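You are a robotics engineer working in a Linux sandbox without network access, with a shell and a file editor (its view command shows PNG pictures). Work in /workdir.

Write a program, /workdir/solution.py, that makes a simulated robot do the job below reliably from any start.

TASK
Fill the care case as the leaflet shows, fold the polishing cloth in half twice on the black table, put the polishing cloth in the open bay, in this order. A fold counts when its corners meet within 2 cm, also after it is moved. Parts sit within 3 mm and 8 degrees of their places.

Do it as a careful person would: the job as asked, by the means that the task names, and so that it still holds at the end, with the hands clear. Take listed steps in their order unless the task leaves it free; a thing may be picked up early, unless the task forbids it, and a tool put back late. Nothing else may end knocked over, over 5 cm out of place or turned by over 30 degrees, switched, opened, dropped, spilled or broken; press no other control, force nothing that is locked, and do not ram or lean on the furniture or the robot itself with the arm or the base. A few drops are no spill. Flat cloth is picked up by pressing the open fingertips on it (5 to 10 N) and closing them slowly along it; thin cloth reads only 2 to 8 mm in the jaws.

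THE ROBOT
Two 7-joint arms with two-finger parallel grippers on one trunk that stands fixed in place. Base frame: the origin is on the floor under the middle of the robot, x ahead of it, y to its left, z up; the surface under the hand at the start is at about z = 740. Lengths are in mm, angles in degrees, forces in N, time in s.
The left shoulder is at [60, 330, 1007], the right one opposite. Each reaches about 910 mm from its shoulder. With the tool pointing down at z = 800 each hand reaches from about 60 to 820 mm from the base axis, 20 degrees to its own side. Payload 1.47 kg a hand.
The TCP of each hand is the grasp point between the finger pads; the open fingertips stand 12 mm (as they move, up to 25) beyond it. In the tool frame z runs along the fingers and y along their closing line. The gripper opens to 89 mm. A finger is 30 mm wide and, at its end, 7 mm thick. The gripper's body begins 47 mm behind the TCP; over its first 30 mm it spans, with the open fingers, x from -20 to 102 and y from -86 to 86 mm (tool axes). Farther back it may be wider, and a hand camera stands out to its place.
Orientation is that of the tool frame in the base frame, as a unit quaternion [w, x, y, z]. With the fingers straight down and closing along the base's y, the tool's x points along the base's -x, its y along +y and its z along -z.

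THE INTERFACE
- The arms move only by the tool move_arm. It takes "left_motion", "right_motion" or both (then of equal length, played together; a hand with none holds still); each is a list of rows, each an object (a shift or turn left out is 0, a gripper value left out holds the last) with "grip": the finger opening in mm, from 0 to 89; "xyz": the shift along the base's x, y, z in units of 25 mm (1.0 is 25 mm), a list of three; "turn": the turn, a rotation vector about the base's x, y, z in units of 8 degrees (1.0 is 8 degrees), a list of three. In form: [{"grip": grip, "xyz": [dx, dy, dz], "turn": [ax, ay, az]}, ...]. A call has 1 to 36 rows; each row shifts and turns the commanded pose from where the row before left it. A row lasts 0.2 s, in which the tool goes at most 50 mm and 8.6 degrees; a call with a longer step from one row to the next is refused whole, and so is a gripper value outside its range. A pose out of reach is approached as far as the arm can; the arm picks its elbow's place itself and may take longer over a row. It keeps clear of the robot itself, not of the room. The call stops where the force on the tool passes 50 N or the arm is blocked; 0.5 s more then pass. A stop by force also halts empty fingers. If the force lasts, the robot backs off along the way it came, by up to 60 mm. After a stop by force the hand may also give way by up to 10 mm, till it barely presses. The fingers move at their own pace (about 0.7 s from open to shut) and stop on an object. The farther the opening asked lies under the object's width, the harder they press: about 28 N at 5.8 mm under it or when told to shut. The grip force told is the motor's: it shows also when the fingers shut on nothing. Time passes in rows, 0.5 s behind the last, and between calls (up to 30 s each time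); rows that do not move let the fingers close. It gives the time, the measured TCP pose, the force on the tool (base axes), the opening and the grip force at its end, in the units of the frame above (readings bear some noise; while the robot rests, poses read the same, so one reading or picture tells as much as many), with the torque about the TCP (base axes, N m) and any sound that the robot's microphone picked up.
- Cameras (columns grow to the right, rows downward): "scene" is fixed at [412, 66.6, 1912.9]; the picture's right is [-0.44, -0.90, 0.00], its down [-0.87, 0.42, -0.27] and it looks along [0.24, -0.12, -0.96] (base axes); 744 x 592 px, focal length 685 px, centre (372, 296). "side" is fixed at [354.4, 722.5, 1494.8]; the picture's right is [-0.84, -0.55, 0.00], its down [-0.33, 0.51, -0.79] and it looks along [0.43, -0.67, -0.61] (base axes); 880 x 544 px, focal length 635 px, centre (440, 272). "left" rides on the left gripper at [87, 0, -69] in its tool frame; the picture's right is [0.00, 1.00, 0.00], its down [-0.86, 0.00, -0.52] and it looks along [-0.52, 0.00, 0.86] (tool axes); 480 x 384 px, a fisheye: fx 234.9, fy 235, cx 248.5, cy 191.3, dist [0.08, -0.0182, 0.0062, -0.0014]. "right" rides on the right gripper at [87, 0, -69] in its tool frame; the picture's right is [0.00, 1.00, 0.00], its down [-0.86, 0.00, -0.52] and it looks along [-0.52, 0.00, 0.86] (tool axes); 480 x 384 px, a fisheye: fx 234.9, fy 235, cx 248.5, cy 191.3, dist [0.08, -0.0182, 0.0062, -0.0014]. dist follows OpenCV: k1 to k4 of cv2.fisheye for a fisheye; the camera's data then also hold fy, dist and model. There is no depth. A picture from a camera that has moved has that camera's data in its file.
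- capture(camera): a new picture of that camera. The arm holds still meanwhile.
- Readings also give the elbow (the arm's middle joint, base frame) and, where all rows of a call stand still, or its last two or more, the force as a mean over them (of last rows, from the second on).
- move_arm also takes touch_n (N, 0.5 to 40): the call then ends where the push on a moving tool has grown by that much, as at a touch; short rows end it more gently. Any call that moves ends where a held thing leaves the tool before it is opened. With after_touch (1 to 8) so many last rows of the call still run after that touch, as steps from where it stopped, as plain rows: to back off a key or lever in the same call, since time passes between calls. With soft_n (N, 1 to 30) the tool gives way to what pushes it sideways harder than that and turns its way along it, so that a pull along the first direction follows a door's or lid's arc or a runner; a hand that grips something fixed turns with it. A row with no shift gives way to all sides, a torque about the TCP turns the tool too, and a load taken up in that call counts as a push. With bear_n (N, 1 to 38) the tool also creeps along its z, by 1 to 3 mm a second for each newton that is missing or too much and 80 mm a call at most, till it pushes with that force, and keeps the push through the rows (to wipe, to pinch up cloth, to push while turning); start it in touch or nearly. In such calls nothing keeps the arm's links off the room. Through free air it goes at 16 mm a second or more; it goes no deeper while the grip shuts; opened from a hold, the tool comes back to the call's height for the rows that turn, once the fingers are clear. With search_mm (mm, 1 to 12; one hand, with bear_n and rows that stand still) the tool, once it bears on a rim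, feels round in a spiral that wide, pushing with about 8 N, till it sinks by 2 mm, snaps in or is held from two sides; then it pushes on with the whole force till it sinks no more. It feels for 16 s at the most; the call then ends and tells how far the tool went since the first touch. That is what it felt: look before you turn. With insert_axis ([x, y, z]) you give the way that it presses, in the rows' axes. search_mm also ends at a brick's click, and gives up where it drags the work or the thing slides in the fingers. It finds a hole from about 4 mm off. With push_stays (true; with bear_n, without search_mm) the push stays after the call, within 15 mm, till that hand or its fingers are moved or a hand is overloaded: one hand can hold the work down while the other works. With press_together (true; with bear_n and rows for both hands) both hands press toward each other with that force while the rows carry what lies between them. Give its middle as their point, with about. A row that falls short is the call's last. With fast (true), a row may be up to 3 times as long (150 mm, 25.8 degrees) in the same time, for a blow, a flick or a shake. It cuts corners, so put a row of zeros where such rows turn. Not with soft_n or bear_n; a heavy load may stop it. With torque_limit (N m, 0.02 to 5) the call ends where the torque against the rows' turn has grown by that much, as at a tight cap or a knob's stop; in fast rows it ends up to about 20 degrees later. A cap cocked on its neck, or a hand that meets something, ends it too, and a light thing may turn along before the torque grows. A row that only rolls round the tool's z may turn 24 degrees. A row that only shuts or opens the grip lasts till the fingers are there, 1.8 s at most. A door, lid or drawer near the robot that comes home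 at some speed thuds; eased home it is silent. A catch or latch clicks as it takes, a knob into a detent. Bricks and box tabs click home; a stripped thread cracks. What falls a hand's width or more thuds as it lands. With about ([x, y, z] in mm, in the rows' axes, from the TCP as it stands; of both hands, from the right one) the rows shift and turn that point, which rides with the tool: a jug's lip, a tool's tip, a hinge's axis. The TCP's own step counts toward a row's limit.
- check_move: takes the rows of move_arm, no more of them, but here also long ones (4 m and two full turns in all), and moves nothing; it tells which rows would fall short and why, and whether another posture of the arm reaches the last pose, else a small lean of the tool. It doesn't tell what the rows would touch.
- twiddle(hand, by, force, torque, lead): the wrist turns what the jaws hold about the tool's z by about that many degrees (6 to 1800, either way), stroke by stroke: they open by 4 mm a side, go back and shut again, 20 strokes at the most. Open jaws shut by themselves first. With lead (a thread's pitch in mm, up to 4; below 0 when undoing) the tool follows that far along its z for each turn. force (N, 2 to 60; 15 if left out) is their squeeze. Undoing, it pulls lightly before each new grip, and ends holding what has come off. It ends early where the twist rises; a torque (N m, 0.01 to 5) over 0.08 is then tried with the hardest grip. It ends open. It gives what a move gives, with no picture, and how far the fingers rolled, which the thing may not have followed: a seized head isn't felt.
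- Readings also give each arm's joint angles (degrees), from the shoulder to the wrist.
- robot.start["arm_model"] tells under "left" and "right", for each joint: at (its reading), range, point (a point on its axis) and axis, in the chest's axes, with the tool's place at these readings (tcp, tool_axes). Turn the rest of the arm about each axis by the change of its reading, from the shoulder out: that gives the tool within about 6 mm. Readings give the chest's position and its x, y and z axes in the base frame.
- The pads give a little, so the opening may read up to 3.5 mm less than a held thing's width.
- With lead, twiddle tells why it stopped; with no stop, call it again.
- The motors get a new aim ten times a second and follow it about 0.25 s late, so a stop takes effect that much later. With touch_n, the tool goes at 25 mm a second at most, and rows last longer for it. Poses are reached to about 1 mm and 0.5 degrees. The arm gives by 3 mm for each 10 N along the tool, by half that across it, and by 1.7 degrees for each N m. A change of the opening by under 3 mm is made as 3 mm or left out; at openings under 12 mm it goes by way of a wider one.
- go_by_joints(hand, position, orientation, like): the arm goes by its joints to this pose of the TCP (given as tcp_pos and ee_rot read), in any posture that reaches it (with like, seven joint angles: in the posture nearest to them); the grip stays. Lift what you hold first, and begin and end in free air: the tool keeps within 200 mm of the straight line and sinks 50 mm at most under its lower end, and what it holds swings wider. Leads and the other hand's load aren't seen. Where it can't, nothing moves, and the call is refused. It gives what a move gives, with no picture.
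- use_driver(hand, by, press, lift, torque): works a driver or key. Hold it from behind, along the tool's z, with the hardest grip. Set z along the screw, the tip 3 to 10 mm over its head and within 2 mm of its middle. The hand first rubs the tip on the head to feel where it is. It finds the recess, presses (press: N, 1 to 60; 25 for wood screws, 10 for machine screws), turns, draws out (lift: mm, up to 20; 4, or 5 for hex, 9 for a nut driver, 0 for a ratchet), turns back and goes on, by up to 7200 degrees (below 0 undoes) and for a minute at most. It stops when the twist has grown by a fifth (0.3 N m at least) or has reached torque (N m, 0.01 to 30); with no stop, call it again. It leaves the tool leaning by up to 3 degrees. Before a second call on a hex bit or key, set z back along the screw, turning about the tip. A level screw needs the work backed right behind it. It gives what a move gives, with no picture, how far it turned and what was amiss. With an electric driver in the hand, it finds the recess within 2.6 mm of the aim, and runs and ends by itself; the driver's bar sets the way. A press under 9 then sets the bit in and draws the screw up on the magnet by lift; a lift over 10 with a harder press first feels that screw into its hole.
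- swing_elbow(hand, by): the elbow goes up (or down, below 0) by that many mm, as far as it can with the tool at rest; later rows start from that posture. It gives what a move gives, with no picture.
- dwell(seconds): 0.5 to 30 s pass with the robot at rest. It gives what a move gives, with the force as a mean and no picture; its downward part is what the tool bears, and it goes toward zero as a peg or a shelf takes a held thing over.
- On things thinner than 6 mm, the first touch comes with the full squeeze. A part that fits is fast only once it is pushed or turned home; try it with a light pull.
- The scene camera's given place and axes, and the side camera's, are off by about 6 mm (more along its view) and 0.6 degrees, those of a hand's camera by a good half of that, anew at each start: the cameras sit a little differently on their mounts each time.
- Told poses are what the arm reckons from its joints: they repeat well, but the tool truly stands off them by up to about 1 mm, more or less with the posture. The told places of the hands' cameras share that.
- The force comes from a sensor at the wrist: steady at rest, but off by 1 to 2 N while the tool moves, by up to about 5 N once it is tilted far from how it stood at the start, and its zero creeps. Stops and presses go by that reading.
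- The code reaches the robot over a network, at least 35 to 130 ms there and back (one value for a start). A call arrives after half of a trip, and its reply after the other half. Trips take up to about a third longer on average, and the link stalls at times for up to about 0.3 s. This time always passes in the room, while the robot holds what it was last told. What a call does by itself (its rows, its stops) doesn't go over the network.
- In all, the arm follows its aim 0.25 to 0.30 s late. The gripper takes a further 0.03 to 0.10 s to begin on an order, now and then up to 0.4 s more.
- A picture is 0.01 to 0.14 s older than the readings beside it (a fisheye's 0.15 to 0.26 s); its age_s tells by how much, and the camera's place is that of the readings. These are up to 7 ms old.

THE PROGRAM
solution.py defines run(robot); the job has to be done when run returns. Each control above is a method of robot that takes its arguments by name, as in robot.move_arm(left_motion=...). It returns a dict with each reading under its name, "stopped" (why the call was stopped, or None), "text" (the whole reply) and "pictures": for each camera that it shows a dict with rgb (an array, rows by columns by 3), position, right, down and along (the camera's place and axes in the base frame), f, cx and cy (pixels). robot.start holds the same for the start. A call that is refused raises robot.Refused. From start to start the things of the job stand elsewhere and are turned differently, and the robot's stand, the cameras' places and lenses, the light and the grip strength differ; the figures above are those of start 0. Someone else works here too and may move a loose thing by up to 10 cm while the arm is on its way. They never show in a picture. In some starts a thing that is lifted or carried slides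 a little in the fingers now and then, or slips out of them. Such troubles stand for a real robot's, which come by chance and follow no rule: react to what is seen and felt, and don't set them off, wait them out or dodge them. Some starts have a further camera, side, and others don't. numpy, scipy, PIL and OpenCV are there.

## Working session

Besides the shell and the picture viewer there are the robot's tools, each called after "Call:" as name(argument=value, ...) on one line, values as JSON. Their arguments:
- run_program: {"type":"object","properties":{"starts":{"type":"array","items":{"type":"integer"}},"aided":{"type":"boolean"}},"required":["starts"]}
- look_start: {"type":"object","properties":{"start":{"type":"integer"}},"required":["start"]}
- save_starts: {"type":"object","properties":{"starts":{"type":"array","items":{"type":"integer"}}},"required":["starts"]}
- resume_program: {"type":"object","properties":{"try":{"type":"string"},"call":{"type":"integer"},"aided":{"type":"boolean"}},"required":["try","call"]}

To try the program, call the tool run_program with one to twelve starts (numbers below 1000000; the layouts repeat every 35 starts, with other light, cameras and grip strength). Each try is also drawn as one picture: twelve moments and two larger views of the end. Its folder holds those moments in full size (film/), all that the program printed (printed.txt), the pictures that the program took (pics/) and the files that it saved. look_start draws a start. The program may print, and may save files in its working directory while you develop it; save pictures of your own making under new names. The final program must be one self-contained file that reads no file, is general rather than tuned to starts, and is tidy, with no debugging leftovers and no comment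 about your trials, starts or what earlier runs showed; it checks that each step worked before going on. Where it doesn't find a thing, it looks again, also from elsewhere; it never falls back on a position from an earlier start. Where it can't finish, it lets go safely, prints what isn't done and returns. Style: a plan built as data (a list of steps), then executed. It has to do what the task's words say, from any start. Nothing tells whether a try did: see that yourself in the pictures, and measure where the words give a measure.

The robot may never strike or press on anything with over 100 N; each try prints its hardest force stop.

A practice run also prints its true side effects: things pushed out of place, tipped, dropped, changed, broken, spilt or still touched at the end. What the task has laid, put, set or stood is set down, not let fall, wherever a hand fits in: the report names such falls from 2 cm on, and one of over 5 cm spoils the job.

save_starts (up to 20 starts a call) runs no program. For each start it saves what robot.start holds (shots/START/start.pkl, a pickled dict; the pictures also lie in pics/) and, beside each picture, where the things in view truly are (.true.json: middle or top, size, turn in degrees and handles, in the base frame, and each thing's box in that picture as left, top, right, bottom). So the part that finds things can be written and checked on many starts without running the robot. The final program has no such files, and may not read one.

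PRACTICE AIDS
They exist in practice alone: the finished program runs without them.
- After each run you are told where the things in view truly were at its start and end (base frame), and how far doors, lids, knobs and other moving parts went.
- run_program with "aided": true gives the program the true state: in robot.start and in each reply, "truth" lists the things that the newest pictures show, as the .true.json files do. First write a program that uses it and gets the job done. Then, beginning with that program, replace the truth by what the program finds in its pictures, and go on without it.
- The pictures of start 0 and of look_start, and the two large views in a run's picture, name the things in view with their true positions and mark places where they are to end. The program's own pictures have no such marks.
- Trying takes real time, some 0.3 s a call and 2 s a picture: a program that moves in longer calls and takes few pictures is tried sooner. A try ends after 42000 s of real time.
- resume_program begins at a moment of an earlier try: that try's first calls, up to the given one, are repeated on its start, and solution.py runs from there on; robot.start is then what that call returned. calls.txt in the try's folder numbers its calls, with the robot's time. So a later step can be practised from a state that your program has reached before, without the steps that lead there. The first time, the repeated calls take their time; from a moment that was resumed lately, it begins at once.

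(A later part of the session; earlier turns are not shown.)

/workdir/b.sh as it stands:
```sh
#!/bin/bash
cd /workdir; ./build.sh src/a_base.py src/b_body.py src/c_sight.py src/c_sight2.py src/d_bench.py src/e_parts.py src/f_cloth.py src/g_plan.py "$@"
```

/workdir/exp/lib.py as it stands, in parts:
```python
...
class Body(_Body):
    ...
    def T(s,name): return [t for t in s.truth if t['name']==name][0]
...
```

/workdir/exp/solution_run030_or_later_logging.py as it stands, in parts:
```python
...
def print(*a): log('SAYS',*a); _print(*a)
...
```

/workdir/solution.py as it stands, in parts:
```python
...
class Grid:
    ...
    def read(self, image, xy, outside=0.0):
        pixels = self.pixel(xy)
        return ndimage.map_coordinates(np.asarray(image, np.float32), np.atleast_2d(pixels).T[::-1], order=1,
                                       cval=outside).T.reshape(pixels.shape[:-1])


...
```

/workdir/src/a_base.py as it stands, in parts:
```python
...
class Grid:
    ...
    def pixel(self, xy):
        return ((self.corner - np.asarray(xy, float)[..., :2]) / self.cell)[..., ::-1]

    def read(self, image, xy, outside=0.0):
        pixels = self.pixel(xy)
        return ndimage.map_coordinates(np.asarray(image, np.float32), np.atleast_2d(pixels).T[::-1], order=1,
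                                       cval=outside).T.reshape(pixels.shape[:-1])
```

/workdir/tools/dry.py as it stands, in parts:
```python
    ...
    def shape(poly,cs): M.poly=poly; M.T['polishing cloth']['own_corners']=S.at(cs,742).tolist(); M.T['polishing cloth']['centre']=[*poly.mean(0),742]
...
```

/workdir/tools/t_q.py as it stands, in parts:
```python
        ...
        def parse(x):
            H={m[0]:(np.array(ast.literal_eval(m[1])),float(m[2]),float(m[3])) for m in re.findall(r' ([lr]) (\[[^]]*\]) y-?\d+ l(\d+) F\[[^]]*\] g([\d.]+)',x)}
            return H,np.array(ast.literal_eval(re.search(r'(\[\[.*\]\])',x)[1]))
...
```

```bash
cd /workdir && python - <<'E'
import ast,re,collections
s=open('solution.py').read()
t=ast.parse(s)
names=collections.Counter(re.findall(r'[A-Za-z_][A-Za-z_0-9]*',s))
defs=[]
for n in ast.walk(t):
    if isinstance(n,(ast.FunctionDef,ast.ClassDef)): defs.append(n.name)
    if isinstance(n,(ast.Import,ast.ImportFrom)):
        defs+= [a.asname or a.name for a in n.names]
for n in t.body:
    if isinstance(n,ast.Assign):
        for x in n.targets:
            defs+=[y.id for y in ast.walk(x) if isinstance(y,ast.Name)]
print('unused',[d for d in defs if names[d]<2])
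attrs=collections.Counter(n.attr for n in ast.walk(t) if isinstance(n,ast.Attribute))
print('attrs once stored',[n.attr for n in ast.walk(t) if isinstance(n,ast.Attribute) and isinstance(n.ctx,ast.Store) and attrs[n.attr]<2])
for f in ast.walk(t):
    if isinstance(f,ast.FunctionDef):
        st={n.id for n in ast.walk(f) if isinstance(n,ast.Name) and isinstance(n.ctx,ast.Store)}
        ld={n.id for n in ast.walk(f) if isinstance(n,ast.Name) and isinstance(n.ctx,ast.Load)}
        u=[x for x in st-ld if x!='_']
        a=[x.arg for x in f.args.args if x.arg not in ld and x.arg not in('self','cls')]
        if u or a: print(f.name,u,a)
print(max(len(l) for l in s.splitlines()))
E
grep -nE "open\(|pickle|truth|debug|TODO|trial|start [0-9]|run [0-9]|print\(" solution.py; cat src/f_cloth.py
```

```text
unused ['read']
attrs once stored []
145
2615:        print(f"{name}: {trouble}")
2645:    print("Not done: " + "; ".join(step.name for step in left_over) if left_over else "All done.")


# ---------------------------------------------------------------- the cloth

CLOTH_Z = TABLE_Z + 1.0
CORNER_GAP, CORNER_FORCE, CORNER_DEPTH, CORNER_MARGIN = 44.0, 7.0, 38.0, 17.0
RIDGE_GAP, RIDGE_FORCE, RIDGE_LEAN = 44.0, 10.0, 22.0
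HANG_Z = 1050.0
FINGER_END = 7.0
ONE_LAYER, FOUR_LAYERS = 3.3, 3.6
PATIENCE = 2
VIEW_DISTANCE = {1: 470.0, 2: 420.0, 4: 300.0}
OVERHANG, CLAMP_SPACING = 22.0, 120.0
CLAMP_LEANS = [(ahead, aside) for ahead in range(32, 7, -3) for aside in (0, 7, 12)]
FAIR_LEAN, GOOD_LEAN = 20, 29
FLAP_FALL, CLAMP_DRAG, LAY_HEIGHT, ARC_POWER, LAY_LEAN = 12.5, 12.0, 14.0, 1.5, 20


@dataclass(frozen=True)
class Hold:
    """A way to pinch a corner, the hand's bearing once the cloth hangs, and the way (along x) in which it is laid."""
    pose: Pose
    yaw: float
    way: float
    cost: float


@dataclass(frozen=True)
class Grasp:
    """Holds for both hands. Where they are in each other's way, one pinches first and then leans aside."""
    holds: dict
    spacing: float
    aside: dict


def jaw_pose(lower_tip, yaw, lean, gap):
    """The pose of a hand that leans away from the robot and has its lower fingertip at a place."""
    closing = np.array([np.cos(np.radians(lean[0])), 0.0, np.sin(np.radians(lean[0]))])
    return Pose.by_tip(lower_tip + closing * gap / 2, yaw, lean, gap).raised(FINGER_END * closing[2] + lean[1] / 8.0)


class Cloth:
    """Spreads, folds and stows the cloth."""

    def __init__(self, bench):
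        self.bench, self.body = bench, bench.body
        self.seen = None
        self.expected, self.layers = None, 1
        self.doubtful = []
        self.patience, self.least_slack, self.pull_way = 0, np.inf, 1
        self.best_cover, self.idle_rounds = 0.0, 0
        self.eared_rounds, self.eared_hangs, self.strokes = 0, 0, 0
        self.lengths = None
        self.open_side, self.corners_near = 1.0, False
        self.slides, self.stranded, self.overhang = 0, False, OVERHANG

    @cached_property
    def middle(self):
        """The middle of a free patch of table, left of the case, on which both hands can work the cloth."""
        room = self.bench.room
        first = np.array([room.near + 180.0, max(self.bench.things["case"][:, 1].max() + 235.0, 20.0)])
        places = first + np.array(list(itertools.product(range(0, 80, 10), range(0, 320, 10))))
        patch = Grid([10.0, 0.0], np.array([190.0, 215.0]), 10.0).xy.reshape(-1, 2)
        intrusion = np.maximum(-room.off_leaflet(at(places[:, None] + patch, TABLE_Z)).min(1), 0.0)
        return places[np.argmin(6.0 * intrusion + 0.3 * np.abs(places - [440.0, 0.0]).sum(1))]

    @cached_property
    def lane(self):
        """The y of the strip of table on which the halved cloth is worked: as nearly between the arms as the case allows."""
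        rim = self.bench.things["case"]
        return float(np.max(rim[rim[:, 0] < self.bench.room.near + 320.0, 1] + 90.0, initial=0.0))

    @property
    def bay(self):
        case = self.bench.room.case
        return Frame(case.to_room([0.0, BAY_Y]), case.yaw)

    # -- looking

    def expect(self, xy, layers=1):
        """The cloth has been handled; the next look at it goes to this place, if one is known."""
        self.seen, self.expected, self.layers = None, xy, layers

    @property
    def sheet(self):
        self.seen = self.seen or self.survey()
        return self.seen

    def survey(self):
        """Look at the whole cloth with the right hand's camera."""
        body, room = self.body, self.bench.room
        for farther in (0.0, 40.0, 80.0, 120.0):
            if self.expected is None:
                outline, _ = find_cloth(self.bench.overlook(), room, cell=2.0)
                self.expected = self.middle if outline is None else box_around(outline)[0].xy
            floor = FLOOR_Z if room.case.outside(self.expected, CASE_HALF) < 0.0 else TABLE_Z
            level = floor + max(3.0, 1.6 * self.layers)
            body.park(["left"])
            view = body.look_from("right", body.viewpoint("right", at(self.expected, level), VIEW_DISTANCE[self.layers] + farther))
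            outline, whole = find_cloth(view, room, level)
            if whole:
                return Sheet(view, outline)
            self.expect(None if outline is None else box_around(outline)[0].xy)
        raise Trouble("the cloth is not wholly in view")

    @property
    def corners(self):
        """The folded cloth's corners. An end that droops over the table's edge looks short, and is reckoned from the other."""
        corners = self.sheet.vertices.copy()
        sides = corners[[0, 3]] - corners[1:3]
        seen = np.linalg.norm(sides, axis=1)
        if self.lengths is None or corners[:, 0].min() > self.bench.room.near - 5.0:
            self.lengths = seen
        corners[[0, 3]] = corners[1:3] + sides * np.maximum(self.lengths / seen, 1.0)[:, None]
        return corners

    def lies_flat(self):
        """While smoothing still helps, less slack is put up with; a dog-ear only once it has outlasted many rounds."""
        if self.sheet.has_dog_ear and self.eared_rounds < 32:
            return False
        if self.patience:
            return np.abs(self.sheet.lacks).max() < 7.0 and abs(self.sheet.shear) < 6.0
        return misfit(self.sheet.whole_tips, [CLOTH, CLOTH[::-1]]) < 9.5

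    def lies_folded(self, sizes, play):
        """A fold that was found good is judged less strictly while the cloth has only been slid since.

        One that lies where it can't be slid is of no use.
        """
        if self.stranded:
            return False
        play += 8.0 * bool(self.slides)
        droops = self.lengths is not None and self.sheet.tips[:, 0].min() < self.bench.room.near - 10.0
        return misfit(self.corners if droops else self.sheet.tips, sizes + [size[::-1] for size in sizes]) < play

    def lies_halved(self):
        return self.lies_folded([size / [2, 1] + [-2.0, 3.0] for size in (CLOTH, CLOTH[::-1])], 14.0)

    def lies_quartered(self):
        return self.lies_folded([CLOTH / 2 - 2.0], 18.0)

    def owed_turn(self, layers):
        """The turn that brings an end of the halved cloth, or the four corners of the folded one, toward the robot."""
        if layers == 2:
            return self.open_side * 90.0 * (self.sheet.sides[1] > self.sheet.sides[0])
        return 0.0 if self.corners_near else 180.0

    def overhangs(self, layers):
        """Whether the cloth lies in the lane, with its near end standing evenly over the table's edge.

        A cloth that many slides have not set right is judged less and less strictly.
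        """
        room = self.bench.room
        if self.owed_turn(layers) or not (self.lies_halved() if layers == 2 else self.lies_quartered()):
            return False
        room.near = find_near_edge(self.sheet.view, room, self.lane)
        lacks = self.overhang - (room.near - self.corners[[0, 3], 0])
        misses = np.abs([lacks.mean() / 5.0, np.ptp(lacks) / 8.0, (self.corners[:, 1].mean() - self.lane) / 12.0])
        return misses.max() < 1.0 + 0.2 * max(self.slides - 4, 0)

    def lies_in_bay(self):
        return self.sheet.cover < 0.34 and self.bay.outside(self.sheet.centre, BAY_HALF / 2) < 0.0

    def clears_walls(self):
        return self.lies_in_bay() and self.bay.outside(self.sheet.outline, BAY_HALF).max() < 4.0

    # -- handling

    def rub(self, gap, stages, force):
        """Bear on the cloth while the hands go through stages, each an opening and the poses at its end."""
        poses, grips = {h: [self.body.aim[h]] for h in stages[0][1]}, [gap]
        for end_gap, ends in stages:
            begins, begin_gap = {h: p[-1] for h, p in poses.items()}, grips[-1]
            count = max(abs(end_gap - begin_gap) / 7.7, *(max(norm(p.pos[:2] - begins[h].pos[:2]) / 10.0,
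                                                              abs(p.yaw - begins[h].yaw) / 5.0) for h, p in ends.items()))
            for share in np.linspace(0.0, 1.0, int(np.clip(np.ceil(count), 2, 28 // len(stages))) + 1)[1:]:
                grips.append(begin_gap + share * (end_gap - begin_gap))
                for hand, end in ends.items():
                    poses[hand].append(begins[hand].toward(end.at_height(begins[hand].pos[2]), share))
        self.body.press({h: [p.raised(tip_length(g)) for p, g in zip(way + way[-1:] * 2, grips + grips[-1:] * 2)]
                         for h, way in poses.items()}, grips + grips[-1:] * 2, force)

    def pinch(self, poses, gap, force):
        """Press the open fingertips on the cloth, close them along it and lift a little."""
        body = self.body
        self.bench.approach(poses, gap, self.travel_height(poses))
        self.rub(gap, [(0.0, poses)], force)
        body.move({h: Pose.by_tip(p.tip(gap), p.yaw, p.lean).raised(20.0) for h, p in poses.items()}, speed=60.0, rest=2)
        if not all(self.holds(h) for h in poses):
            raise Trouble("the fingers closed without the cloth")

    def travel_height(self, poses):
        from_afar = any(norm(self.body.aim[h].pos[:2] - p.pos[:2]) > 100.0 for h, p in poses.items())
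        return CLEAR_Z if from_afar else TABLE_Z + 60.0

    def holds(self, hand):
        return 0.7 < self.body.gap(hand) < 22.0

    def carry(self, ways, speed, **options):
        """Take the fingertips along ways, each a list of places with the hand's bearing there."""
        return self.body.move({h: [self.body.reaching(h, tip, yaw) for tip, yaw in way] for h, way in ways.items()},
                              speed=speed, **options)

    def carry_both(self, stations, y, yaws, speed, leans=None, **options):
        """Take both hands side by side through stations, each an x, a height and a spacing."""
        stations = stations[:1] + [station for a, b in itertools.pairwise(stations) for station in np.linspace(a, b, 4)[1:]]
        return self.body.move({h: [self.body.reaching(h, [x, y + SIDE[h] * spacing / 2, z], yaws[h],
                                                      lean=leans[h] if leans else np.zeros(2))
                                   for x, z, spacing in stations] for h in HANDS}, speed=speed, **options)

    def let_go(self):
        """Lay down what is held of the cloth on the free patch, and lift the hands off it."""
        body = self.body
        self.expect(None)
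        tips = {h: body.aim[h].tip() for h in HANDS if self.holds(h)}
        try:
            if any(tip[2] > TABLE_Z + 45.0 or not self.bench.room.free(tip, 10.0) for tip in tips.values()):
                here, there = np.mean(list(tips.values()), 0)[:2], self.middle + [60.0, 0.0]
                way = [(here, 1010.0), (there - [130.0, 0.0], 1010.0), (there, TABLE_Z + 20.0)]
                self.corners_near = False
                body.park([h for h in HANDS if h not in tips])
                self.carry({h: [(at(tip[:2] + xy - here, z), body.aim[h].yaw) for xy, z in way] for h, tip in tips.items()}, 160.0)
        finally:
            if tips:
                body.set_grip(list(tips), [45.0])
        body.rise(HANDS, CLEAR_Z)

    # -- spreading it

    def open_out(self):
        """One round toward a flat cloth: smooth it if little is amiss, else hang it by two places and lay it anew.

        A dog-ear that neither strokes nor hanging take out lies underneath, so the cloth is then laid on its other face.
        """
        cover, eared = self.sheet.cover, bool(self.sheet.dog_ears) or (self.sheet.cover > 0.9 and self.sheet.has_dog_ear)
        self.lengths, self.slides, self.stranded, self.overhang = None, 0, False, OVERHANG
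        self.eared_rounds += eared
        if self.eared_rounds >= 3 and self.strokes < 2 and self.draw(self.ear_strokes()):
            self.strokes, self.patience, self.least_slack = self.strokes + 1, PATIENCE, np.inf
            return
        if self.patience and cover > 0.7:
            self.smooth()
            return
        self.patience, self.strokes, self.eared_hangs = 0, 0, self.eared_hangs + eared
        self.best_cover, self.idle_rounds = (cover, 0) if cover > self.best_cover + 0.02 else (self.best_cover, self.idle_rounds + 1)
        stuck = self.idle_rounds >= 3 and cover < 0.7
        grasp = None if stuck or self.bench.room.case.outside(self.sheet.centre, CASE_HALF) < 0.0 else self.choose_grasp()
        if grasp is None:
            self.best_cover = 0.0
            self.fetch()
            return
        if eared and self.eared_hangs % 3 == 0:
            grasp = replace(grasp, holds={h: replace(hold, way=-hold.way) for h, hold in grasp.holds.items()})
        poses = {h: hold.pose for h, hold in grasp.holds.items()}
        self.doubtful += [(pose.tip()[:2], 0.5) for pose in poses.values()]
        for hand, aside in grasp.aside.items():
            self.body.park([OTHER[hand]])
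            self.pinch({hand: poses.pop(hand)}, CORNER_GAP, CORNER_FORCE)
            self.body.move({hand: aside})
        self.pinch(poses, CORNER_GAP, CORNER_FORCE)
        self.lay(grasp.holds, self.hang(grasp))

    def fetch(self):
        """Pinch the cloth with one hand, wherever it lies, and lay it on the free patch."""
        room, sheet = self.bench.room, self.sheet
        in_case = room.case.outside(sheet.centre, CASE_HALF) < 0.0
        spots = at(np.linspace(sheet.centre, self.bay.xy, 4), FLOOR_Z + 1.0) if in_case else at(
            sheet.ring[::40] + [45.0 * unit(sheet.centre - xy) for xy in sheet.ring[::40]], CLOTH_Z)
        hand = "right" if in_case or sheet.centre[1] < 150.0 else "left"
        yaws = [(0, self.bay.yaw + turn) for turn in range(0, 360, 90)]
        pose = next((p for spot in spots if room.inside(spot) > 35.0
                     for p in self.bench.stances(hand, spot, yaws, CORNER_GAP)), None)
        if pose is None:
            raise Trouble("the cloth is out of reach")
        self.body.park([OTHER[hand]])
        self.pinch({hand: pose}, CORNER_GAP, CORNER_FORCE)
        way = heading(-SIDE[hand] * 90.0)
        stations = [(pose.tip(), 1080.0), (self.middle - 110.0 * way - [30.0, 0.0], 1080.0),
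                    (self.middle + 70.0 * way - [30.0, 0.0], TABLE_Z + 25.0)]
        self.carry({hand: [(at(xy, z), pose.yaw) for xy, z in stations]}, 200.0)
        self.set_down([hand], way)

    def corner_holds(self, hand, corner, way):
        """The ways to pinch a corner of a cloth that is to be laid this way, the best first.

        A ridge along the hem between the hands lets the cloth hang widest and is easily spread again.
        """
        hem, side = (heading(bearing(-corner.out) + SIDE[hand] * way * turn) for turn in (45.0, -45.0))
        turn = wrap(-SIDE[hand] * 90.0 - bearing(hem))
        out = self.body.outward(hand, self.middle + [0.0, SIDE[hand] * 130.0])
        for cost, closing, inset in ((0.0, side, CORNER_DEPTH * side + CORNER_MARGIN * hem),
< truncated lines 297-453 >
...et.slack)
        if self.draw(self.pulls()) and self.sheet.slack < self.least_slack - 3.0:
            self.patience = PATIENCE

    # -- folding it

    def halve(self):
        """Pinch the cloth's cross line at both ends, lift it so that the halves hang together, and lay it down.

        Shear sets the upper half off a little along the fold. The cloth will be turned so that the lower half, which
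        goes round the outside of the second fold, is the longer one at the end that is carried over.
        """
        body = self.body
        tips = self.sheet.whole_tips
        depth = (sides_of(tips) + self.sheet.lacks)[0]
        middles = tips[:2].mean(0) - tips[2:].mean(0)
        square = across(self.sheet.vertices[1:3].mean(0) - self.sheet.vertices[[0, 3]].mean(0))
        line, spacing = 0.3 * unit(middles) + 0.7 * unit(square), norm(middles) - 32.0
        options = [self.bench.stances(h, at(tips.mean(0) + SIDE[h] * unit(line) * spacing / 2, CLOTH_Z),
                                      [(0, bearing(line)), (0, bearing(-line))], RIDGE_GAP) for h in HANDS]
        pairs = sorted(itertools.product(*(itertools.islice(o, 20) for o in options)),
                       key=lambda pair: sum(norm(p.lean) ** 2 for p in pair))
        poses = next((dict(zip(HANDS, p)) for p in pairs if body.apart(dict(zip(HANDS, p)), RIDGE_GAP)), None)
        if poses is None:
            raise Trouble("the hands do not fit at the cloth's cross line")
        self.patience, self.least_slack, self.best_cover = PATIENCE, np.inf, 0.0
        self.open_side = 1.0 if 0.6 * self.sheet.shear > 0.15 * (depth - CLOTH.mean()) else -1.0
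        self.pinch(poses, RIDGE_GAP, RIDGE_FORCE)
        x, y = self.middle
        leg, end = depth / 2 - 15.0, x - 70.0
        yaws = {h: poses[h].yaw + 90.0 - bearing(line) for h in HANDS}
        leans = {h: poses[h].lean + [RIDGE_LEAN, 0.0] for h in HANDS}

        def follow(stations, **options):
            self.carry_both([(end + s, TABLE_Z + z, spacing) for s, z in stations], y, yaws, 120.0, leans, **options)

        body.move({h: body.lifted(h, body.aim[h], leg + 5.0) for h in HANDS}, speed=120.0)
        follow([(215.0, leg + 25.0)], rest=2)
        follow([(200.0, leg + 2.0), (155.0, leg - 12.0), (110.0, leg - 42.0), (60.0, leg - 85.0), (15.0, 14.0), (0.0, 12.0)])
        body.set_grip(HANDS, [26.0])
        follow([(-18.0, 20.0), (-48.0, 22.0), (-55.0, 80.0)])
        self.expect(np.array([end + 45.0, y]), 2)
        self.doubtful = []

    def slide(self, here, there, offsets, level):
        """Slide the folded cloth from one frame to another under the open fingertips, both equally low all the way."""
        body = self.body
        for lean, hand, offset in itertools.product(sorted(range(-18, 19, 6), key=abs), ("right", "left"), offsets):
            turns = 360.0 * round((body.outward(hand, here.xy) - offset - (here.yaw + there.yaw) / 2) / 360.0)
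            start, end = (Pose.by_tip(at(frame.xy, level), frame.yaw + offset + turns, lean * heading(frame.yaw + offset), OPEN)
                          for frame in (here, there))
            if all(body.reaches(hand, pose) and body.spans(hand, pose.raised(25.0)) and self.bench.clearance(pose, OPEN) > 3.0
                   for pose in (start, start.toward(end, 0.5), end)):
                body.park([OTHER[hand]])
                self.bench.approach({hand: start}, OPEN)
                self.rub(OPEN, [(OPEN, {hand: end})], 4.0)
                body.rise([hand], level + 60.0)
                return
        self.stranded = True
        raise Trouble("the folded cloth is out of reach")

    def slide_to_edge(self, layers):
        """First turn the folded cloth, wholly on the table; then push its end out over the table's edge."""
        near, corners, turn = self.bench.room.near, self.corners, self.owed_turn(layers)
        here = Frame(corners.mean(0), bearing(corners[0] - corners[3]) - 90.0)
        if turn:
            reach = norm(corners[0] - corners[2]) / 2
            y = max(self.lane, self.bench.things["case"][:, 1].max() + reach + 8.0)
            there = Frame(np.array([near + reach + 5.0, y]), turn + 5.0 * np.sign(turn))
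        else:
            there = Frame(np.array([near - self.overhang + norm(corners[[0, 3]].mean(0) - here.xy), self.lane]), 0.0)
        lengthwise = (0.0, 180.0) if turn else (90.0, -90.0)
        self.slide(here, there, lengthwise if layers == 2 else (-45.0, 45.0, -135.0, 135.0), CLOTH_Z + layers)
        self.expect(there.xy, layers)
        self.lengths, self.corners_near, self.slides = None if turn else self.lengths, layers == 4, self.slides + 1

    def clamp_paths(self, grips, lean):
        """The poses and openings with which hands, each at a y and with a bearing, get at the overhanging end.

        The lower finger goes down before the end and comes up under it; then the upper one closes on it.
        """
        near = self.bench.room.near
        depth = min(32.0, OPEN * np.sin(np.radians(lean[0])) - 7.0)
        back = max(self.overhang - depth * np.tan(np.radians(lean[0])), 5.0)
        stages = [*((-self.overhang - 10.0, z, OPEN) for z in (6.0, -depth / 2, -depth)), (-back - 8.0, -depth, OPEN),
                  *np.linspace([-back, -depth, OPEN], [-5.0, 0.0, 57.0], 5),
                  *((-2.0, 0.0, gap) for gap in np.linspace(50.0, 15.0, 6)), (-3.0, 2.0, 7.0), (-4.0, 4.0, 0.0), (-4.0, 4.0, 0.0)]
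        return ({h: [Pose.by_tip([near + 30.0, y, CLEAR_Z], yaw, [12.0, 0.0])]
                 + [jaw_pose(np.array([near + x, y, TABLE_Z + z]), yaw, lean, gap) for x, z, gap in stages]
                 for h, (y, yaw) in grips.items()}, [gap for _, _, gap in stages])

    def clamp_lean(self, grips):
        """How far the hands can lean ahead at the table's edge, close as it is to the robot; zero if not far enough.

        A lean to the left as well takes the left wrist away from its shoulder.
        """
        return next((lean for lean in CLAMP_LEANS if self.body.could(
            {h: [path[k] for k in (0, 1, 3, 5, -1)] for h, path in self.clamp_paths(grips, lean)[0].items()})), (0, 0))

    def clamp(self, choices, enough, thickness=0.0):
        """Clamp the overhanging end by its faces with the first choice of grips that can lean enough; return it and its lean.

        An end that feels too thin has a short lower half, and is to be pushed farther out.
        """
        body = self.body
        body.rise(HANDS, CLEAR_Z)
        body.park(list(filter(body.is_wound, HANDS)))
        lean, choice = max(((self.clamp_lean(grips), k) for k, grips in enumerate(choices)), key=lambda pair: min(pair[0][0], enough))
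        if not any(lean):
            raise Trouble("the table's edge is too close to the robot's stand")
        paths, gaps = self.clamp_paths(choices[choice], lean)
        body.move({h: path[0] for h, path in paths.items()}, grip=OPEN)
        body.move({h: path[1] for h, path in paths.items()}, speed=160.0)
        body.work({h: path[1:10] for h, path in paths.items()}, gaps[:9])
        body.work({h: path[10:] for h, path in paths.items()}, gaps[9:])
        thin = self.overhang == OVERHANG and any(body.gap(h) < thickness for h in paths)
        if thin or not all(self.holds(h) for h in paths):
            body.work({h: path[:0:-1] for h, path in paths.items()}, gaps[::-1])
            self.overhang = OVERHANG + 10.0 * bool(thickness)
            raise Trouble("the fingers did not get all of the cloth's layers")
        self.lengths, self.slides = None, 0
        return choice, lean[0]

    def unclamp(self, hands, way):
        """Open a little and draw the fingers out from under the cloth's end, which falls flat that way."""
        body = self.body
        body.set_grip(hands, [26.0])
        body.move({h: [body.aim[h].shifted(at(along * way, up)) for along, up in ((20.0, 10.0), (24.0, 48.0))] for h in hands}, speed=80.0)
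        body.rise(hands, CLEAR_Z)

    def quarter(self):
        """Clamp the halved cloth's near end, with both hands where they fit, and carry it over onto the far end."""
        body, corners = self.body, self.corners
        y, width = corners[[0, 3], 1].mean(), corners[0, 1] - corners[3, 1]
        length, flaps = (corners[1:3, 0] - corners[[0, 3], 0]).mean(), self.bench.room.near - corners[[0, 3], 0]
        choices = [{h: (y + SIDE[h] * CLAMP_SPACING / 2, SIDE[h] * 90.0) for h in HANDS}, {"right": (y + 45.0 * self.open_side, 90.0)}]
        self.corners_near = False
        choice, lean = self.clamp(choices, FAIR_LEAN)
        grips = choices[choice]

        def poses(stations, lowest=0.0):
            """Each station is an x, a height, a lean, a shift along y, and by how much the left corner leads.

            The right hand stays above a lowest height where its camera has to pass over the parts; its end then falls farther.
            """
            return {h: [Pose.by_tip(np.add([x + lead * (place - y) / width, place + aside, TABLE_Z + z],
                                           max(lowest * (h == "right") - z, 0.0) * np.array([-0.2, 0.0, 1.0])),
                                    yaw - np.degrees(lead / width), [lean, 0.0]) for x, z, lean, aside, lead in stations]
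                    for h, (place, yaw) in grips.items()}

        height = length / 2 - OVERHANG + 8.0
        drawn = np.clip(corners[1:3, 0].mean() - 600.0 + 0.5 * y, 6.0, height - 44.0)
        start = self.bench.room.near - 4.0 - drawn
        backs = [poses([(start, 8.0, lean, 0.0, 0.0)]) for lean in (min(lean, 20.0), 14.0, 8.0)]
        body.move(next(filter(body.could, backs), backs[-1]), speed=60.0, rest=2)
        if not all(self.holds(h) for h in grips):
            raise Trouble("the fingers closed without the cloth")
        top = start + height - 10.0
        body.move(poses([(start + 22.0, 32.0, 14.0, 0.0, 0.0), (top, height, 3.0, 0.0, 0.0)]), speed=100.0, rest=2)
        far = self.far_end(top + 40.0)
        dragged_in = np.clip((corners[1:3, 0] - far[:, 0]).mean() - drawn - CLAMP_DRAG, 0.0, 15.0)
        left, right = far[:, 0] - flaps - dragged_in - FLAP_FALL
        goal, aside, lead = (left + right) / 2, far[:, 1].mean() - y, left - right
        lean = next((-lean for lean in range(LAY_LEAN, -20, -2)
                     if all(body.spans(h, way[0]) for h, way in poses([(goal + 24.0, 62.0, -lean, aside, lead)]).items())), 20.0)
        angles = np.linspace(0.0, np.pi / 2, 9)[1:]
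        arc = [(top + on * (goal - top), LAY_HEIGHT + up * (height - LAY_HEIGHT), 3.0 + on * (lean - 3.0), min(3.0 * on, 1.0) * aside, on * lead)
               for on, up in np.abs([np.sin(angles), np.cos(angles)]).T ** (2.0 / ARC_POWER)]
        onward = arc[-3:] + [(goal + 24.0, LAY_HEIGHT + 10.0, lean, aside, lead)]
        lowest = next((z for z in LAY_HEIGHT + np.arange(0.0, 30.0, 4.0) if self.bench.is_clear(poses(onward, z)["right"], 26.0)), 44.0)
        body.move(poses(arc, lowest), speed=80.0)
        self.unclamp(list(grips), heading(0.0))
        self.expect(far.mean(0) - [75.0, 0.0], 4)

    def far_end(self, beyond):
        """The left and right corner of the end that lies on the table, as seen by the right hand that holds the other end."""
        view = self.body.look("right")
        outline, _ = find_cloth(view, self.bench.room, TABLE_Z + 3.0)
        if outline is None or (outline[:, 0] > beyond).sum() < 200:
            raise Trouble("the cloth's far end is not in view")
        return Sheet(view, outline[outline[:, 0] > beyond]).vertices[1:3]

    # -- stowing it

    def landings(self, aside):
        """The best way to draw the cloth over a wall into the bay with the camera to either side, the better one first.

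        Each is the hand's bearing at the table's edge, the way in which it draws, and its poses on that way.
        """
        body, options = self.body, []
        slope = [(-200.0, RIM_Z + 160.0), (-190.0, RIM_Z + 100.0), (-150.0, RIM_Z + 35.0), (-105.0, RIM_Z - 5.0),
                 (-60.0, FLOOR_Z + 14.0), (0.0, FLOOR_Z + 13.0)]
        for turn, side, lean in itertools.product((0.0, 90.0, 180.0), (90.0, -90.0), range(-15, 26, 5)):
            way = heading(self.bay.yaw + turn)
            tip = at(self.bay.xy + 44.0 * way + aside * across(-way), FLOOR_Z + 13.0)
            out = body.outward("right", tip)
            yaw = out + wrap(bearing(-way) + side - out)
            last = body.reaching("right", tip + [0.0, 0.0, 30.0], yaw, lean=-lean * way).raised(-30.0)
            path = [body.lifted("right", last.shifted(at(along * way, 0.0)), z - tip[2]) for along, z in slope]
            if (abs(yaw - out) < ROLL_RANGE and last.lean @ heading(out) < 26.0 and all(body.spans("right", pose) for pose in path)
                    and min(self.bench.clearance(pose, 5.0) for pose in path) > 3.0
                    and min(self.bench.clearance(pose, 26.0) for pose in (last, last.shifted(at(20.0 * way, 10.0)))) > 3.0):
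                options.append((abs(last.lean @ way + 22.0) + abs(last.lean @ across(way)) + abs(yaw - side) / 40.0, side, way, path))
        if not options:
            raise Trouble("the hand does not fit into the bay")
        options.sort(key=lambda option: option[0])
        return [next(option[1:] for option in options if option[1] == side) for side in dict.fromkeys(option[1] for option in options)]

    def stow(self):
        """Clamp the folded cloth by its loose corners, draw it over the case's wall into the bay and leave it there."""
        body, corners = self.body, self.corners
        y = corners[3, 1] + 35.0 if self.open_side > 0.0 else corners[0, 1] - 35.0
        self.bench.check_case()
        landings = self.landings(y - corners[[0, 3], 1].mean())
        side, way, path = landings[self.clamp([{"right": (y, side)} for side, _, _ in landings], GOOD_LEAN, FOUR_LAYERS)[0]]
        body.move({"right": Pose.by_tip(body.aim["right"].tip() + [90.0, 0.0, 135.0], side, [12.0, 0.0])}, speed=120.0, rest=2)
        if not self.holds("right"):
            raise Trouble("the fingers closed without the cloth")
        lifted = body.aim["right"].raised(RIM_Z + 220.0 - body.aim["right"].tip()[2])
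        above = body.reaching("right", at(self.bay.xy, RIM_Z + 220.0), path[0].yaw)
        body.move({"right": lifted}, speed=160.0)
        if not body.could({"right": [above, *path]}):
            body.unwind("right", lifted)
        body.move({"right": [above, path[0]]}, speed=160.0)
        body.move({"right": path[1:]}, speed=80.0)
        if not self.holds("right"):
            raise Trouble("the cloth left the fingers")
        self.unclamp(["right"], way)
        self.expect(self.bay.xy, 4)

    def centre_in_bay(self):
        """Slide the cloth to the bay's middle, square to its walls."""
        here = self.sheet.frame
        there = Frame(self.bay.xy, here.yaw + wrap(self.bay.yaw - here.yaw, 90.0))
        self.slide(here, there, (-45.0, 45.0, -135.0, 135.0), FLOOR_Z + 8.0)
        self.expect(there.xy, 4)
```

```bash
cd /workdir && grep -n "\.read(" src/*.py exp/e14.py tools/dry.py tools/mock.py | head; python - <<'E'
p='/workdir/src/a_base.py'
s=open(p).read()
old='''
    def read(self, image, xy, outside=0.0):
        pixels = self.pixel(xy)
        return ndimage.map_coordinates(np.asarray(image, np.float32), np.atleast_2d(pixels).T[::-1], order=1,
                                       cval=outside).T.reshape(pixels.shape[:-1])
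'''
assert old in s
open(p,'w').write(s.replace(old,''))
E
./b.sh exp/e14.py && cat tools/dry.py | head -40 && timeout 500 python tools/dry.py 228 2>&1 | tail -5; ./b.sh; grep -c "ndimage" solution.py; cat exp/e14.py
```

```text
tools/dry.py:7:    S=types.ModuleType('S'); sys.modules['S']=S; exec(compile(open('/workdir/solution.py').read(),'src/sol','exec'),S.__dict__)
# dry run of a built solution.py (with exp/lib.py exp/e13.py) on the mock, cloth steps only
from mock import *
import types, tempfile, itertools
for n in map(int,sys.argv[1:]):
    d=tempfile.mkdtemp()+f'/x_start{n}'; os.makedirs(d+'/pics'); os.chdir(d)
    for c in ('scene','left','right','side'): open(f'pics/0_{c}.png','w')
    S=types.ModuleType('S'); sys.modules['S']=S; exec(compile(open('/workdir/solution.py').read(),'src/sol','exec'),S.__dict__)
    def rect(c,h,yaw): return S.Frame(A(c,float),yaw).to_room(A([[-1,1],[1,1],[1,-1],[-1,-1]])*h)
    M,W0=bench(S,n); M.start['truth']=list(M.T.values())
    def fc(s):
        s.room=W0.room; s.things=W0.things; M.bench=s; s.seated=list(S.PARTS); s.note_case(s.room.case)
    S.Bench.find_case=fc; S.Bench.check_case=lambda s:None; S.Kit.take_stock=lambda s:s.places.update(a=1)
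    c=A(M.T['polishing cloth']['own_corners'])[:,:2]; m=A(M.T['polishing cloth']['centre'][:2])
    M.poly=A([c[2],c[2]+[-60,60],m+[30,130],m+[-40,130],c[3]+[55,55],c[3],c[3]+[70,-70],c[2]+[-60,-60]])
    def shape(poly,cs): M.poly=poly; M.T['polishing cloth']['own_corners']=S.at(cs,742).tolist(); M.T['polishing cloth']['centre']=[*poly.mean(0),742]
    def after(name,f):
        g=getattr(S.Cloth,name)
        def h(s,*a):
            r=g(s,*a); f(s,*a); return r
        h.__name__=name; setattr(S.Cloth,name,h)
    def flat(s,*a):
        p=rect(s.middle,S.CLOTH/2,2); k=os.environ.get('EAR'); q=p
        if k and s.eared_hangs<3: k=int(k); q=np.concatenate([p[:k],[p[k]+33*S.unit(p[k-1]-p[k]),p[k]+33*S.unit(p[(k+1)%4]-p[k])],p[k+1:]])
        shape(q,p)
    def halve(s): p=rect(s.middle,S.CLOTH/[4,2]-1.5,2); shape(p,p[[1,1,2,2]])
    def slide(s,layers):
        q=layers==4; p=rect(s.expected,S.CLOTH[::-1]/[4 if q else 2,4]-1.5,0 if s.expected[0]<W0.room.near+(80 if q else 150) else 3); shape(p,p[[1,1,1,1]] if q else p[[1,1,0,0]])
    def clamp(s,*a):
        if s.sheet.cover>.4: p=M.poly-[np.clip(M.poly[1,0]-600,6,99)+8,0]; shape(p,p[[1,1,0,0]])
    def quarter(s): p=rect(s.expected,S.CLOTH[::-1]/4-1.5,2); shape(p,p[[1,1,1,1]])
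    def bay(s,*a): p=rect(s.bay.xy+[int(os.environ.get('OFF',0)),0],S.CLOTH/4,s.bay.yaw); shape(p,p[[1,1,1,1]])
    def centre(s,*a): p=rect(s.bay.xy,S.CLOTH/4,s.bay.yaw); shape(p,p[[1,1,1,1]])
    def fetch(s): p=rect(s.middle,A([100,100]),20); shape(p,p)
    for k,f in dict(lay=flat,halve=halve,slide_to_edge=slide,clamp=clamp,quarter=quarter,stow=bay,fetch=fetch,centre_in_bay=centre).items(): after(k,f)
    M.held=float(os.environ.get('HELD',4.3)); S.run(M)
    L=[l for l in open('log.txt') if not l.startswith(('  [','  pic'))]
    if os.environ.get('TAIL'): print(''.join(L)[-int(os.environ['TAIL']):])
    print(n,list(dict.fromkeys(l.strip()[:90] for l in L if l.startswith(('SAYS','BUG','ERROR','MIDDLE','LANDINGS'))))[:6],{f'{a}@{b}':v for (a,b),v in M.warn.items() if b not in('profile','away')},flush=True)
                   ~~~~^^^
  File "/workdir/tools/common.py", line 2, in load
    def load(s): return pickle.load(open(f'/workdir/shots/{s}/start.pkl','rb'))
                                    ~~~~^^^^^^^^^^^^^^^^^^^^^^^^^^^^^^^^^^^^^^
FileNotFoundError: [Errno 2] No such file or directory: '/workdir/shots/228/start.pkl'
9
# logging only; works without aid
import time, os, pickle, traceback
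LOG=open('log.txt','w'); T0=time.time()
def log(*a): _print(*a,file=LOG,flush=True)
_print=print
def print(*a): log('SAYS',*a); _print(*a)
def r0(a,n=0): return np.round(np.asarray(a,float),n).astype(int if n==0 else float).tolist()
_Body=Body
class Body(_Body):
    k=0; truth=[]
    def send(s,rows,**kw):
        st=super().send(rows,**kw); n=s.now
        extra=[l for l in n['text'].split('\n') if not l.startswith(('left_','right_','time','chest')) and 'allow a turn' not in l]
        who=[f.name for f in traceback.extract_stack()[:-1] if f.name not in('move','set_grip','_play','<genexpr>','g','press','rub','carry_both')][-1]
        log(f"  [{n['time']:.1f} r{time.time()-T0:.0f}] {who}",*[f"{h[0]} {r0(n[h+'_tcp_pos'],1)} y{s.measured(h).yaw:.0f} l{norm(s.measured(h).lean):.0f} F{n[h+'_force']} g{n[h+'_finger_gap']} J{r0(n[h+'_joint angles'])}".replace(', ',',') for h in rows],' '.join(extra)[:170])
        return st
    def look(s,camera,tag=''):
        r=s.robot.capture(camera=camera); s.k+=1
        p=r['pictures'][camera]
        tag=tag or [f.name for f in traceback.extract_stack()[:-1] if f.name not in('look_from','g')][-1]
        os.makedirs('obs',exist_ok=True)
        try:
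            pickle.dump(dict(pic={k:v for k,v in p.items() if k!='rgb'},file=sorted(f for f in os.listdir('pics') if f.endswith(camera+'.png'))[-1],cam=camera,tag=tag,truth=r.get('truth',[]),now={k:v for k,v in s.now.items() if k not in('pictures','truth','text','arm_model')},mount=s.mount.get(camera),room=globals().get('CC') and CC.bench.room and dict(near=CC.bench.room.near,case=(CC.bench.room.case.xy,CC.bench.room.case.yaw))),open(f'obs/{s.k:03d}.pkl','wb'))
        except Exception as e: log('  LOGERR',repr(e))
        log(f'  pic {s.k} {camera} {tag}')
        v=View(p)
        return v.remounted(s.mount[camera]) if camera in HANDS else v
def W(cls,name,after):
    f=getattr(cls,name)
    def g(s,*a,**k):
        r=f(s,*a,**k)
        try: after(s,r,*a)
        except Exception as e: log('  LOGERR',name,repr(e))
        return r
    g.__name__=name; setattr(cls,name,g)
def hs(g): return g and [f"{h[0]}:{r0(x.pose.tip()[:2])} c{x.cost}{'+' if x.way>0 else '-'} l{norm(x.pose.lean):.0f}" for h,x in g.holds.items()]+list(g.aside)
def pl(p): return f'{r0(p.pos,1)} tilt {p.tilt:.0f}'
W(Cloth,'choose_grasp',lambda s,r:log('CHOSE',hs(r)))
W(Cloth,'pinch',lambda s,r,p,*a:log('  PINCH',r0(a,1),[s.body.gap(h) for h in p]))
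W(Cloth,'hang',lambda s,r,t:log('HANG',round(r),[s.body.gap(h) for h in HANDS]))
W(Cloth,'smooth',lambda s,r:log('SMOOTHED patience',s.patience))
W(Cloth,'fetch',lambda s,r:log('FETCH'))
W(Cloth,'rub',lambda s,r,g,st,f:f==3.0 and log('PULL',[r0(p.tip()[:2]-s.middle) for p in st[0][1].values()]))
W(Cloth,'clamp_lean',lambda s,r,g:log('LEAN',r,list(g)))
W(Cloth,'clamp',lambda s,r,c,*e:log('CLAMP',r,{h:(r0(v),s.body.gap(h)) for h,v in c[r[0]].items()}))
W(Cloth,'far_end',lambda s,r,*a:log('FAR',r0(r,1),r0(s.body.aim['right'].tip())))
W(Cloth,'landings',lambda s,r,*a:log('LANDINGS',[(a,r0(bearing(b)-s.bay.yaw),r0(c[-1].yaw),r0(c[-1].lean)) for a,b,c in r]))
W(Cloth,'slide_to_edge',lambda s,r,*a:log('SLID',a))
W(Cloth,'survey',lambda s,r:log('SEEN',s.layers,r0(sides_of(r.tips)),'whole',r0(sides_of(r.whole_tips)),'D',round(r.shear),round(r.cover,2),'pic',s.body.k,f"t{s.body.now['time']:.0f} r{time.time()-T0:.0f}"))
W(Cloth,'halve',lambda s,r:log('OPEN SIDE',s.open_side))
W(Bench,'find_case',lambda s,r:log('CASE',r0(s.room.case.xy,1),r0(s.room.case.yaw,1),'near',round(s.room.near,1)))
W(Kit,'measure',lambda s,r,h,p,*a:log('MEASURE',p.name,h,r,p in s.places and pl(s.places[p])))
W(Kit,'take',lambda s,r,t:log('TOOK',t.grip.part.name,t.hand,t.grip.pitch,t.into_case,s.body.gap(t.hand)))
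W(Kit,'sink',lambda s,r,*a:log('SINK',round(r,1)))
W(Kit,'press_on',lambda s,r,spot,pose:log('PRESS',round(r,1),'lean',r0(norm(pose.lean))))
W(Kit,'shove',lambda s,r,h,p:log('SHOVE',h,p.name))
_attempt=attempt
def attempt(action,name,*rem):
    fn=getattr(getattr(action,'func',action),'__name__','')
    def a():
        try: return action()
        except Trouble: raise
        except Exception: log('BUG',traceback.format_exc()); raise
    r=_attempt(a,name,*rem)
    if fn in('advance','halve','quarter','stow','centre_in_bay','take_stock'): log('DID',name,f't{BB.now["time"]:.0f} r{time.time()-T0:.0f}')
    if fn in('overhangs',) and r: log('OVERHANGS',r0(CC.corners-[CC.bench.room.near,CC.lane]),'near',round(CC.bench.room.near,1))
    return r
_cinit=Cloth.__init__
def cinit(s,bench):
    global CC,BB
    _cinit(s,bench); CC=s; BB=bench.body
Cloth.__init__=cinit
```

```bash
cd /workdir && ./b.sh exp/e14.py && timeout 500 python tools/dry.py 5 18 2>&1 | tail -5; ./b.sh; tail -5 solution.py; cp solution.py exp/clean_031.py
```

```text
All done.
5 ['LANDINGS [(90.0, 0, 47, [15, -14]), (-90.0, 0, -133, [15, -14])]', 'SAYS All done.'] {'close@quarter': 1, 'close@unclamp': 1, 'close@park': 1}
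All done.
18 ['LANDINGS [(90.0, 180, 35, [11, -16]), (-90.0, 0, 35, [-11, 16])]', 'SAYS All done.'] {'close@quarter': 1, 'close@unclamp': 1, 'close@park': 1}
def run(robot):
    bench = Bench(robot)
    left_over = execute(make_plan(bench))
    attempt(bench.body.park, "take the hands away", bench.body.park)
    print("Not done: " + "; ".join(step.name for step in left_over) if left_over else "All done.")
```

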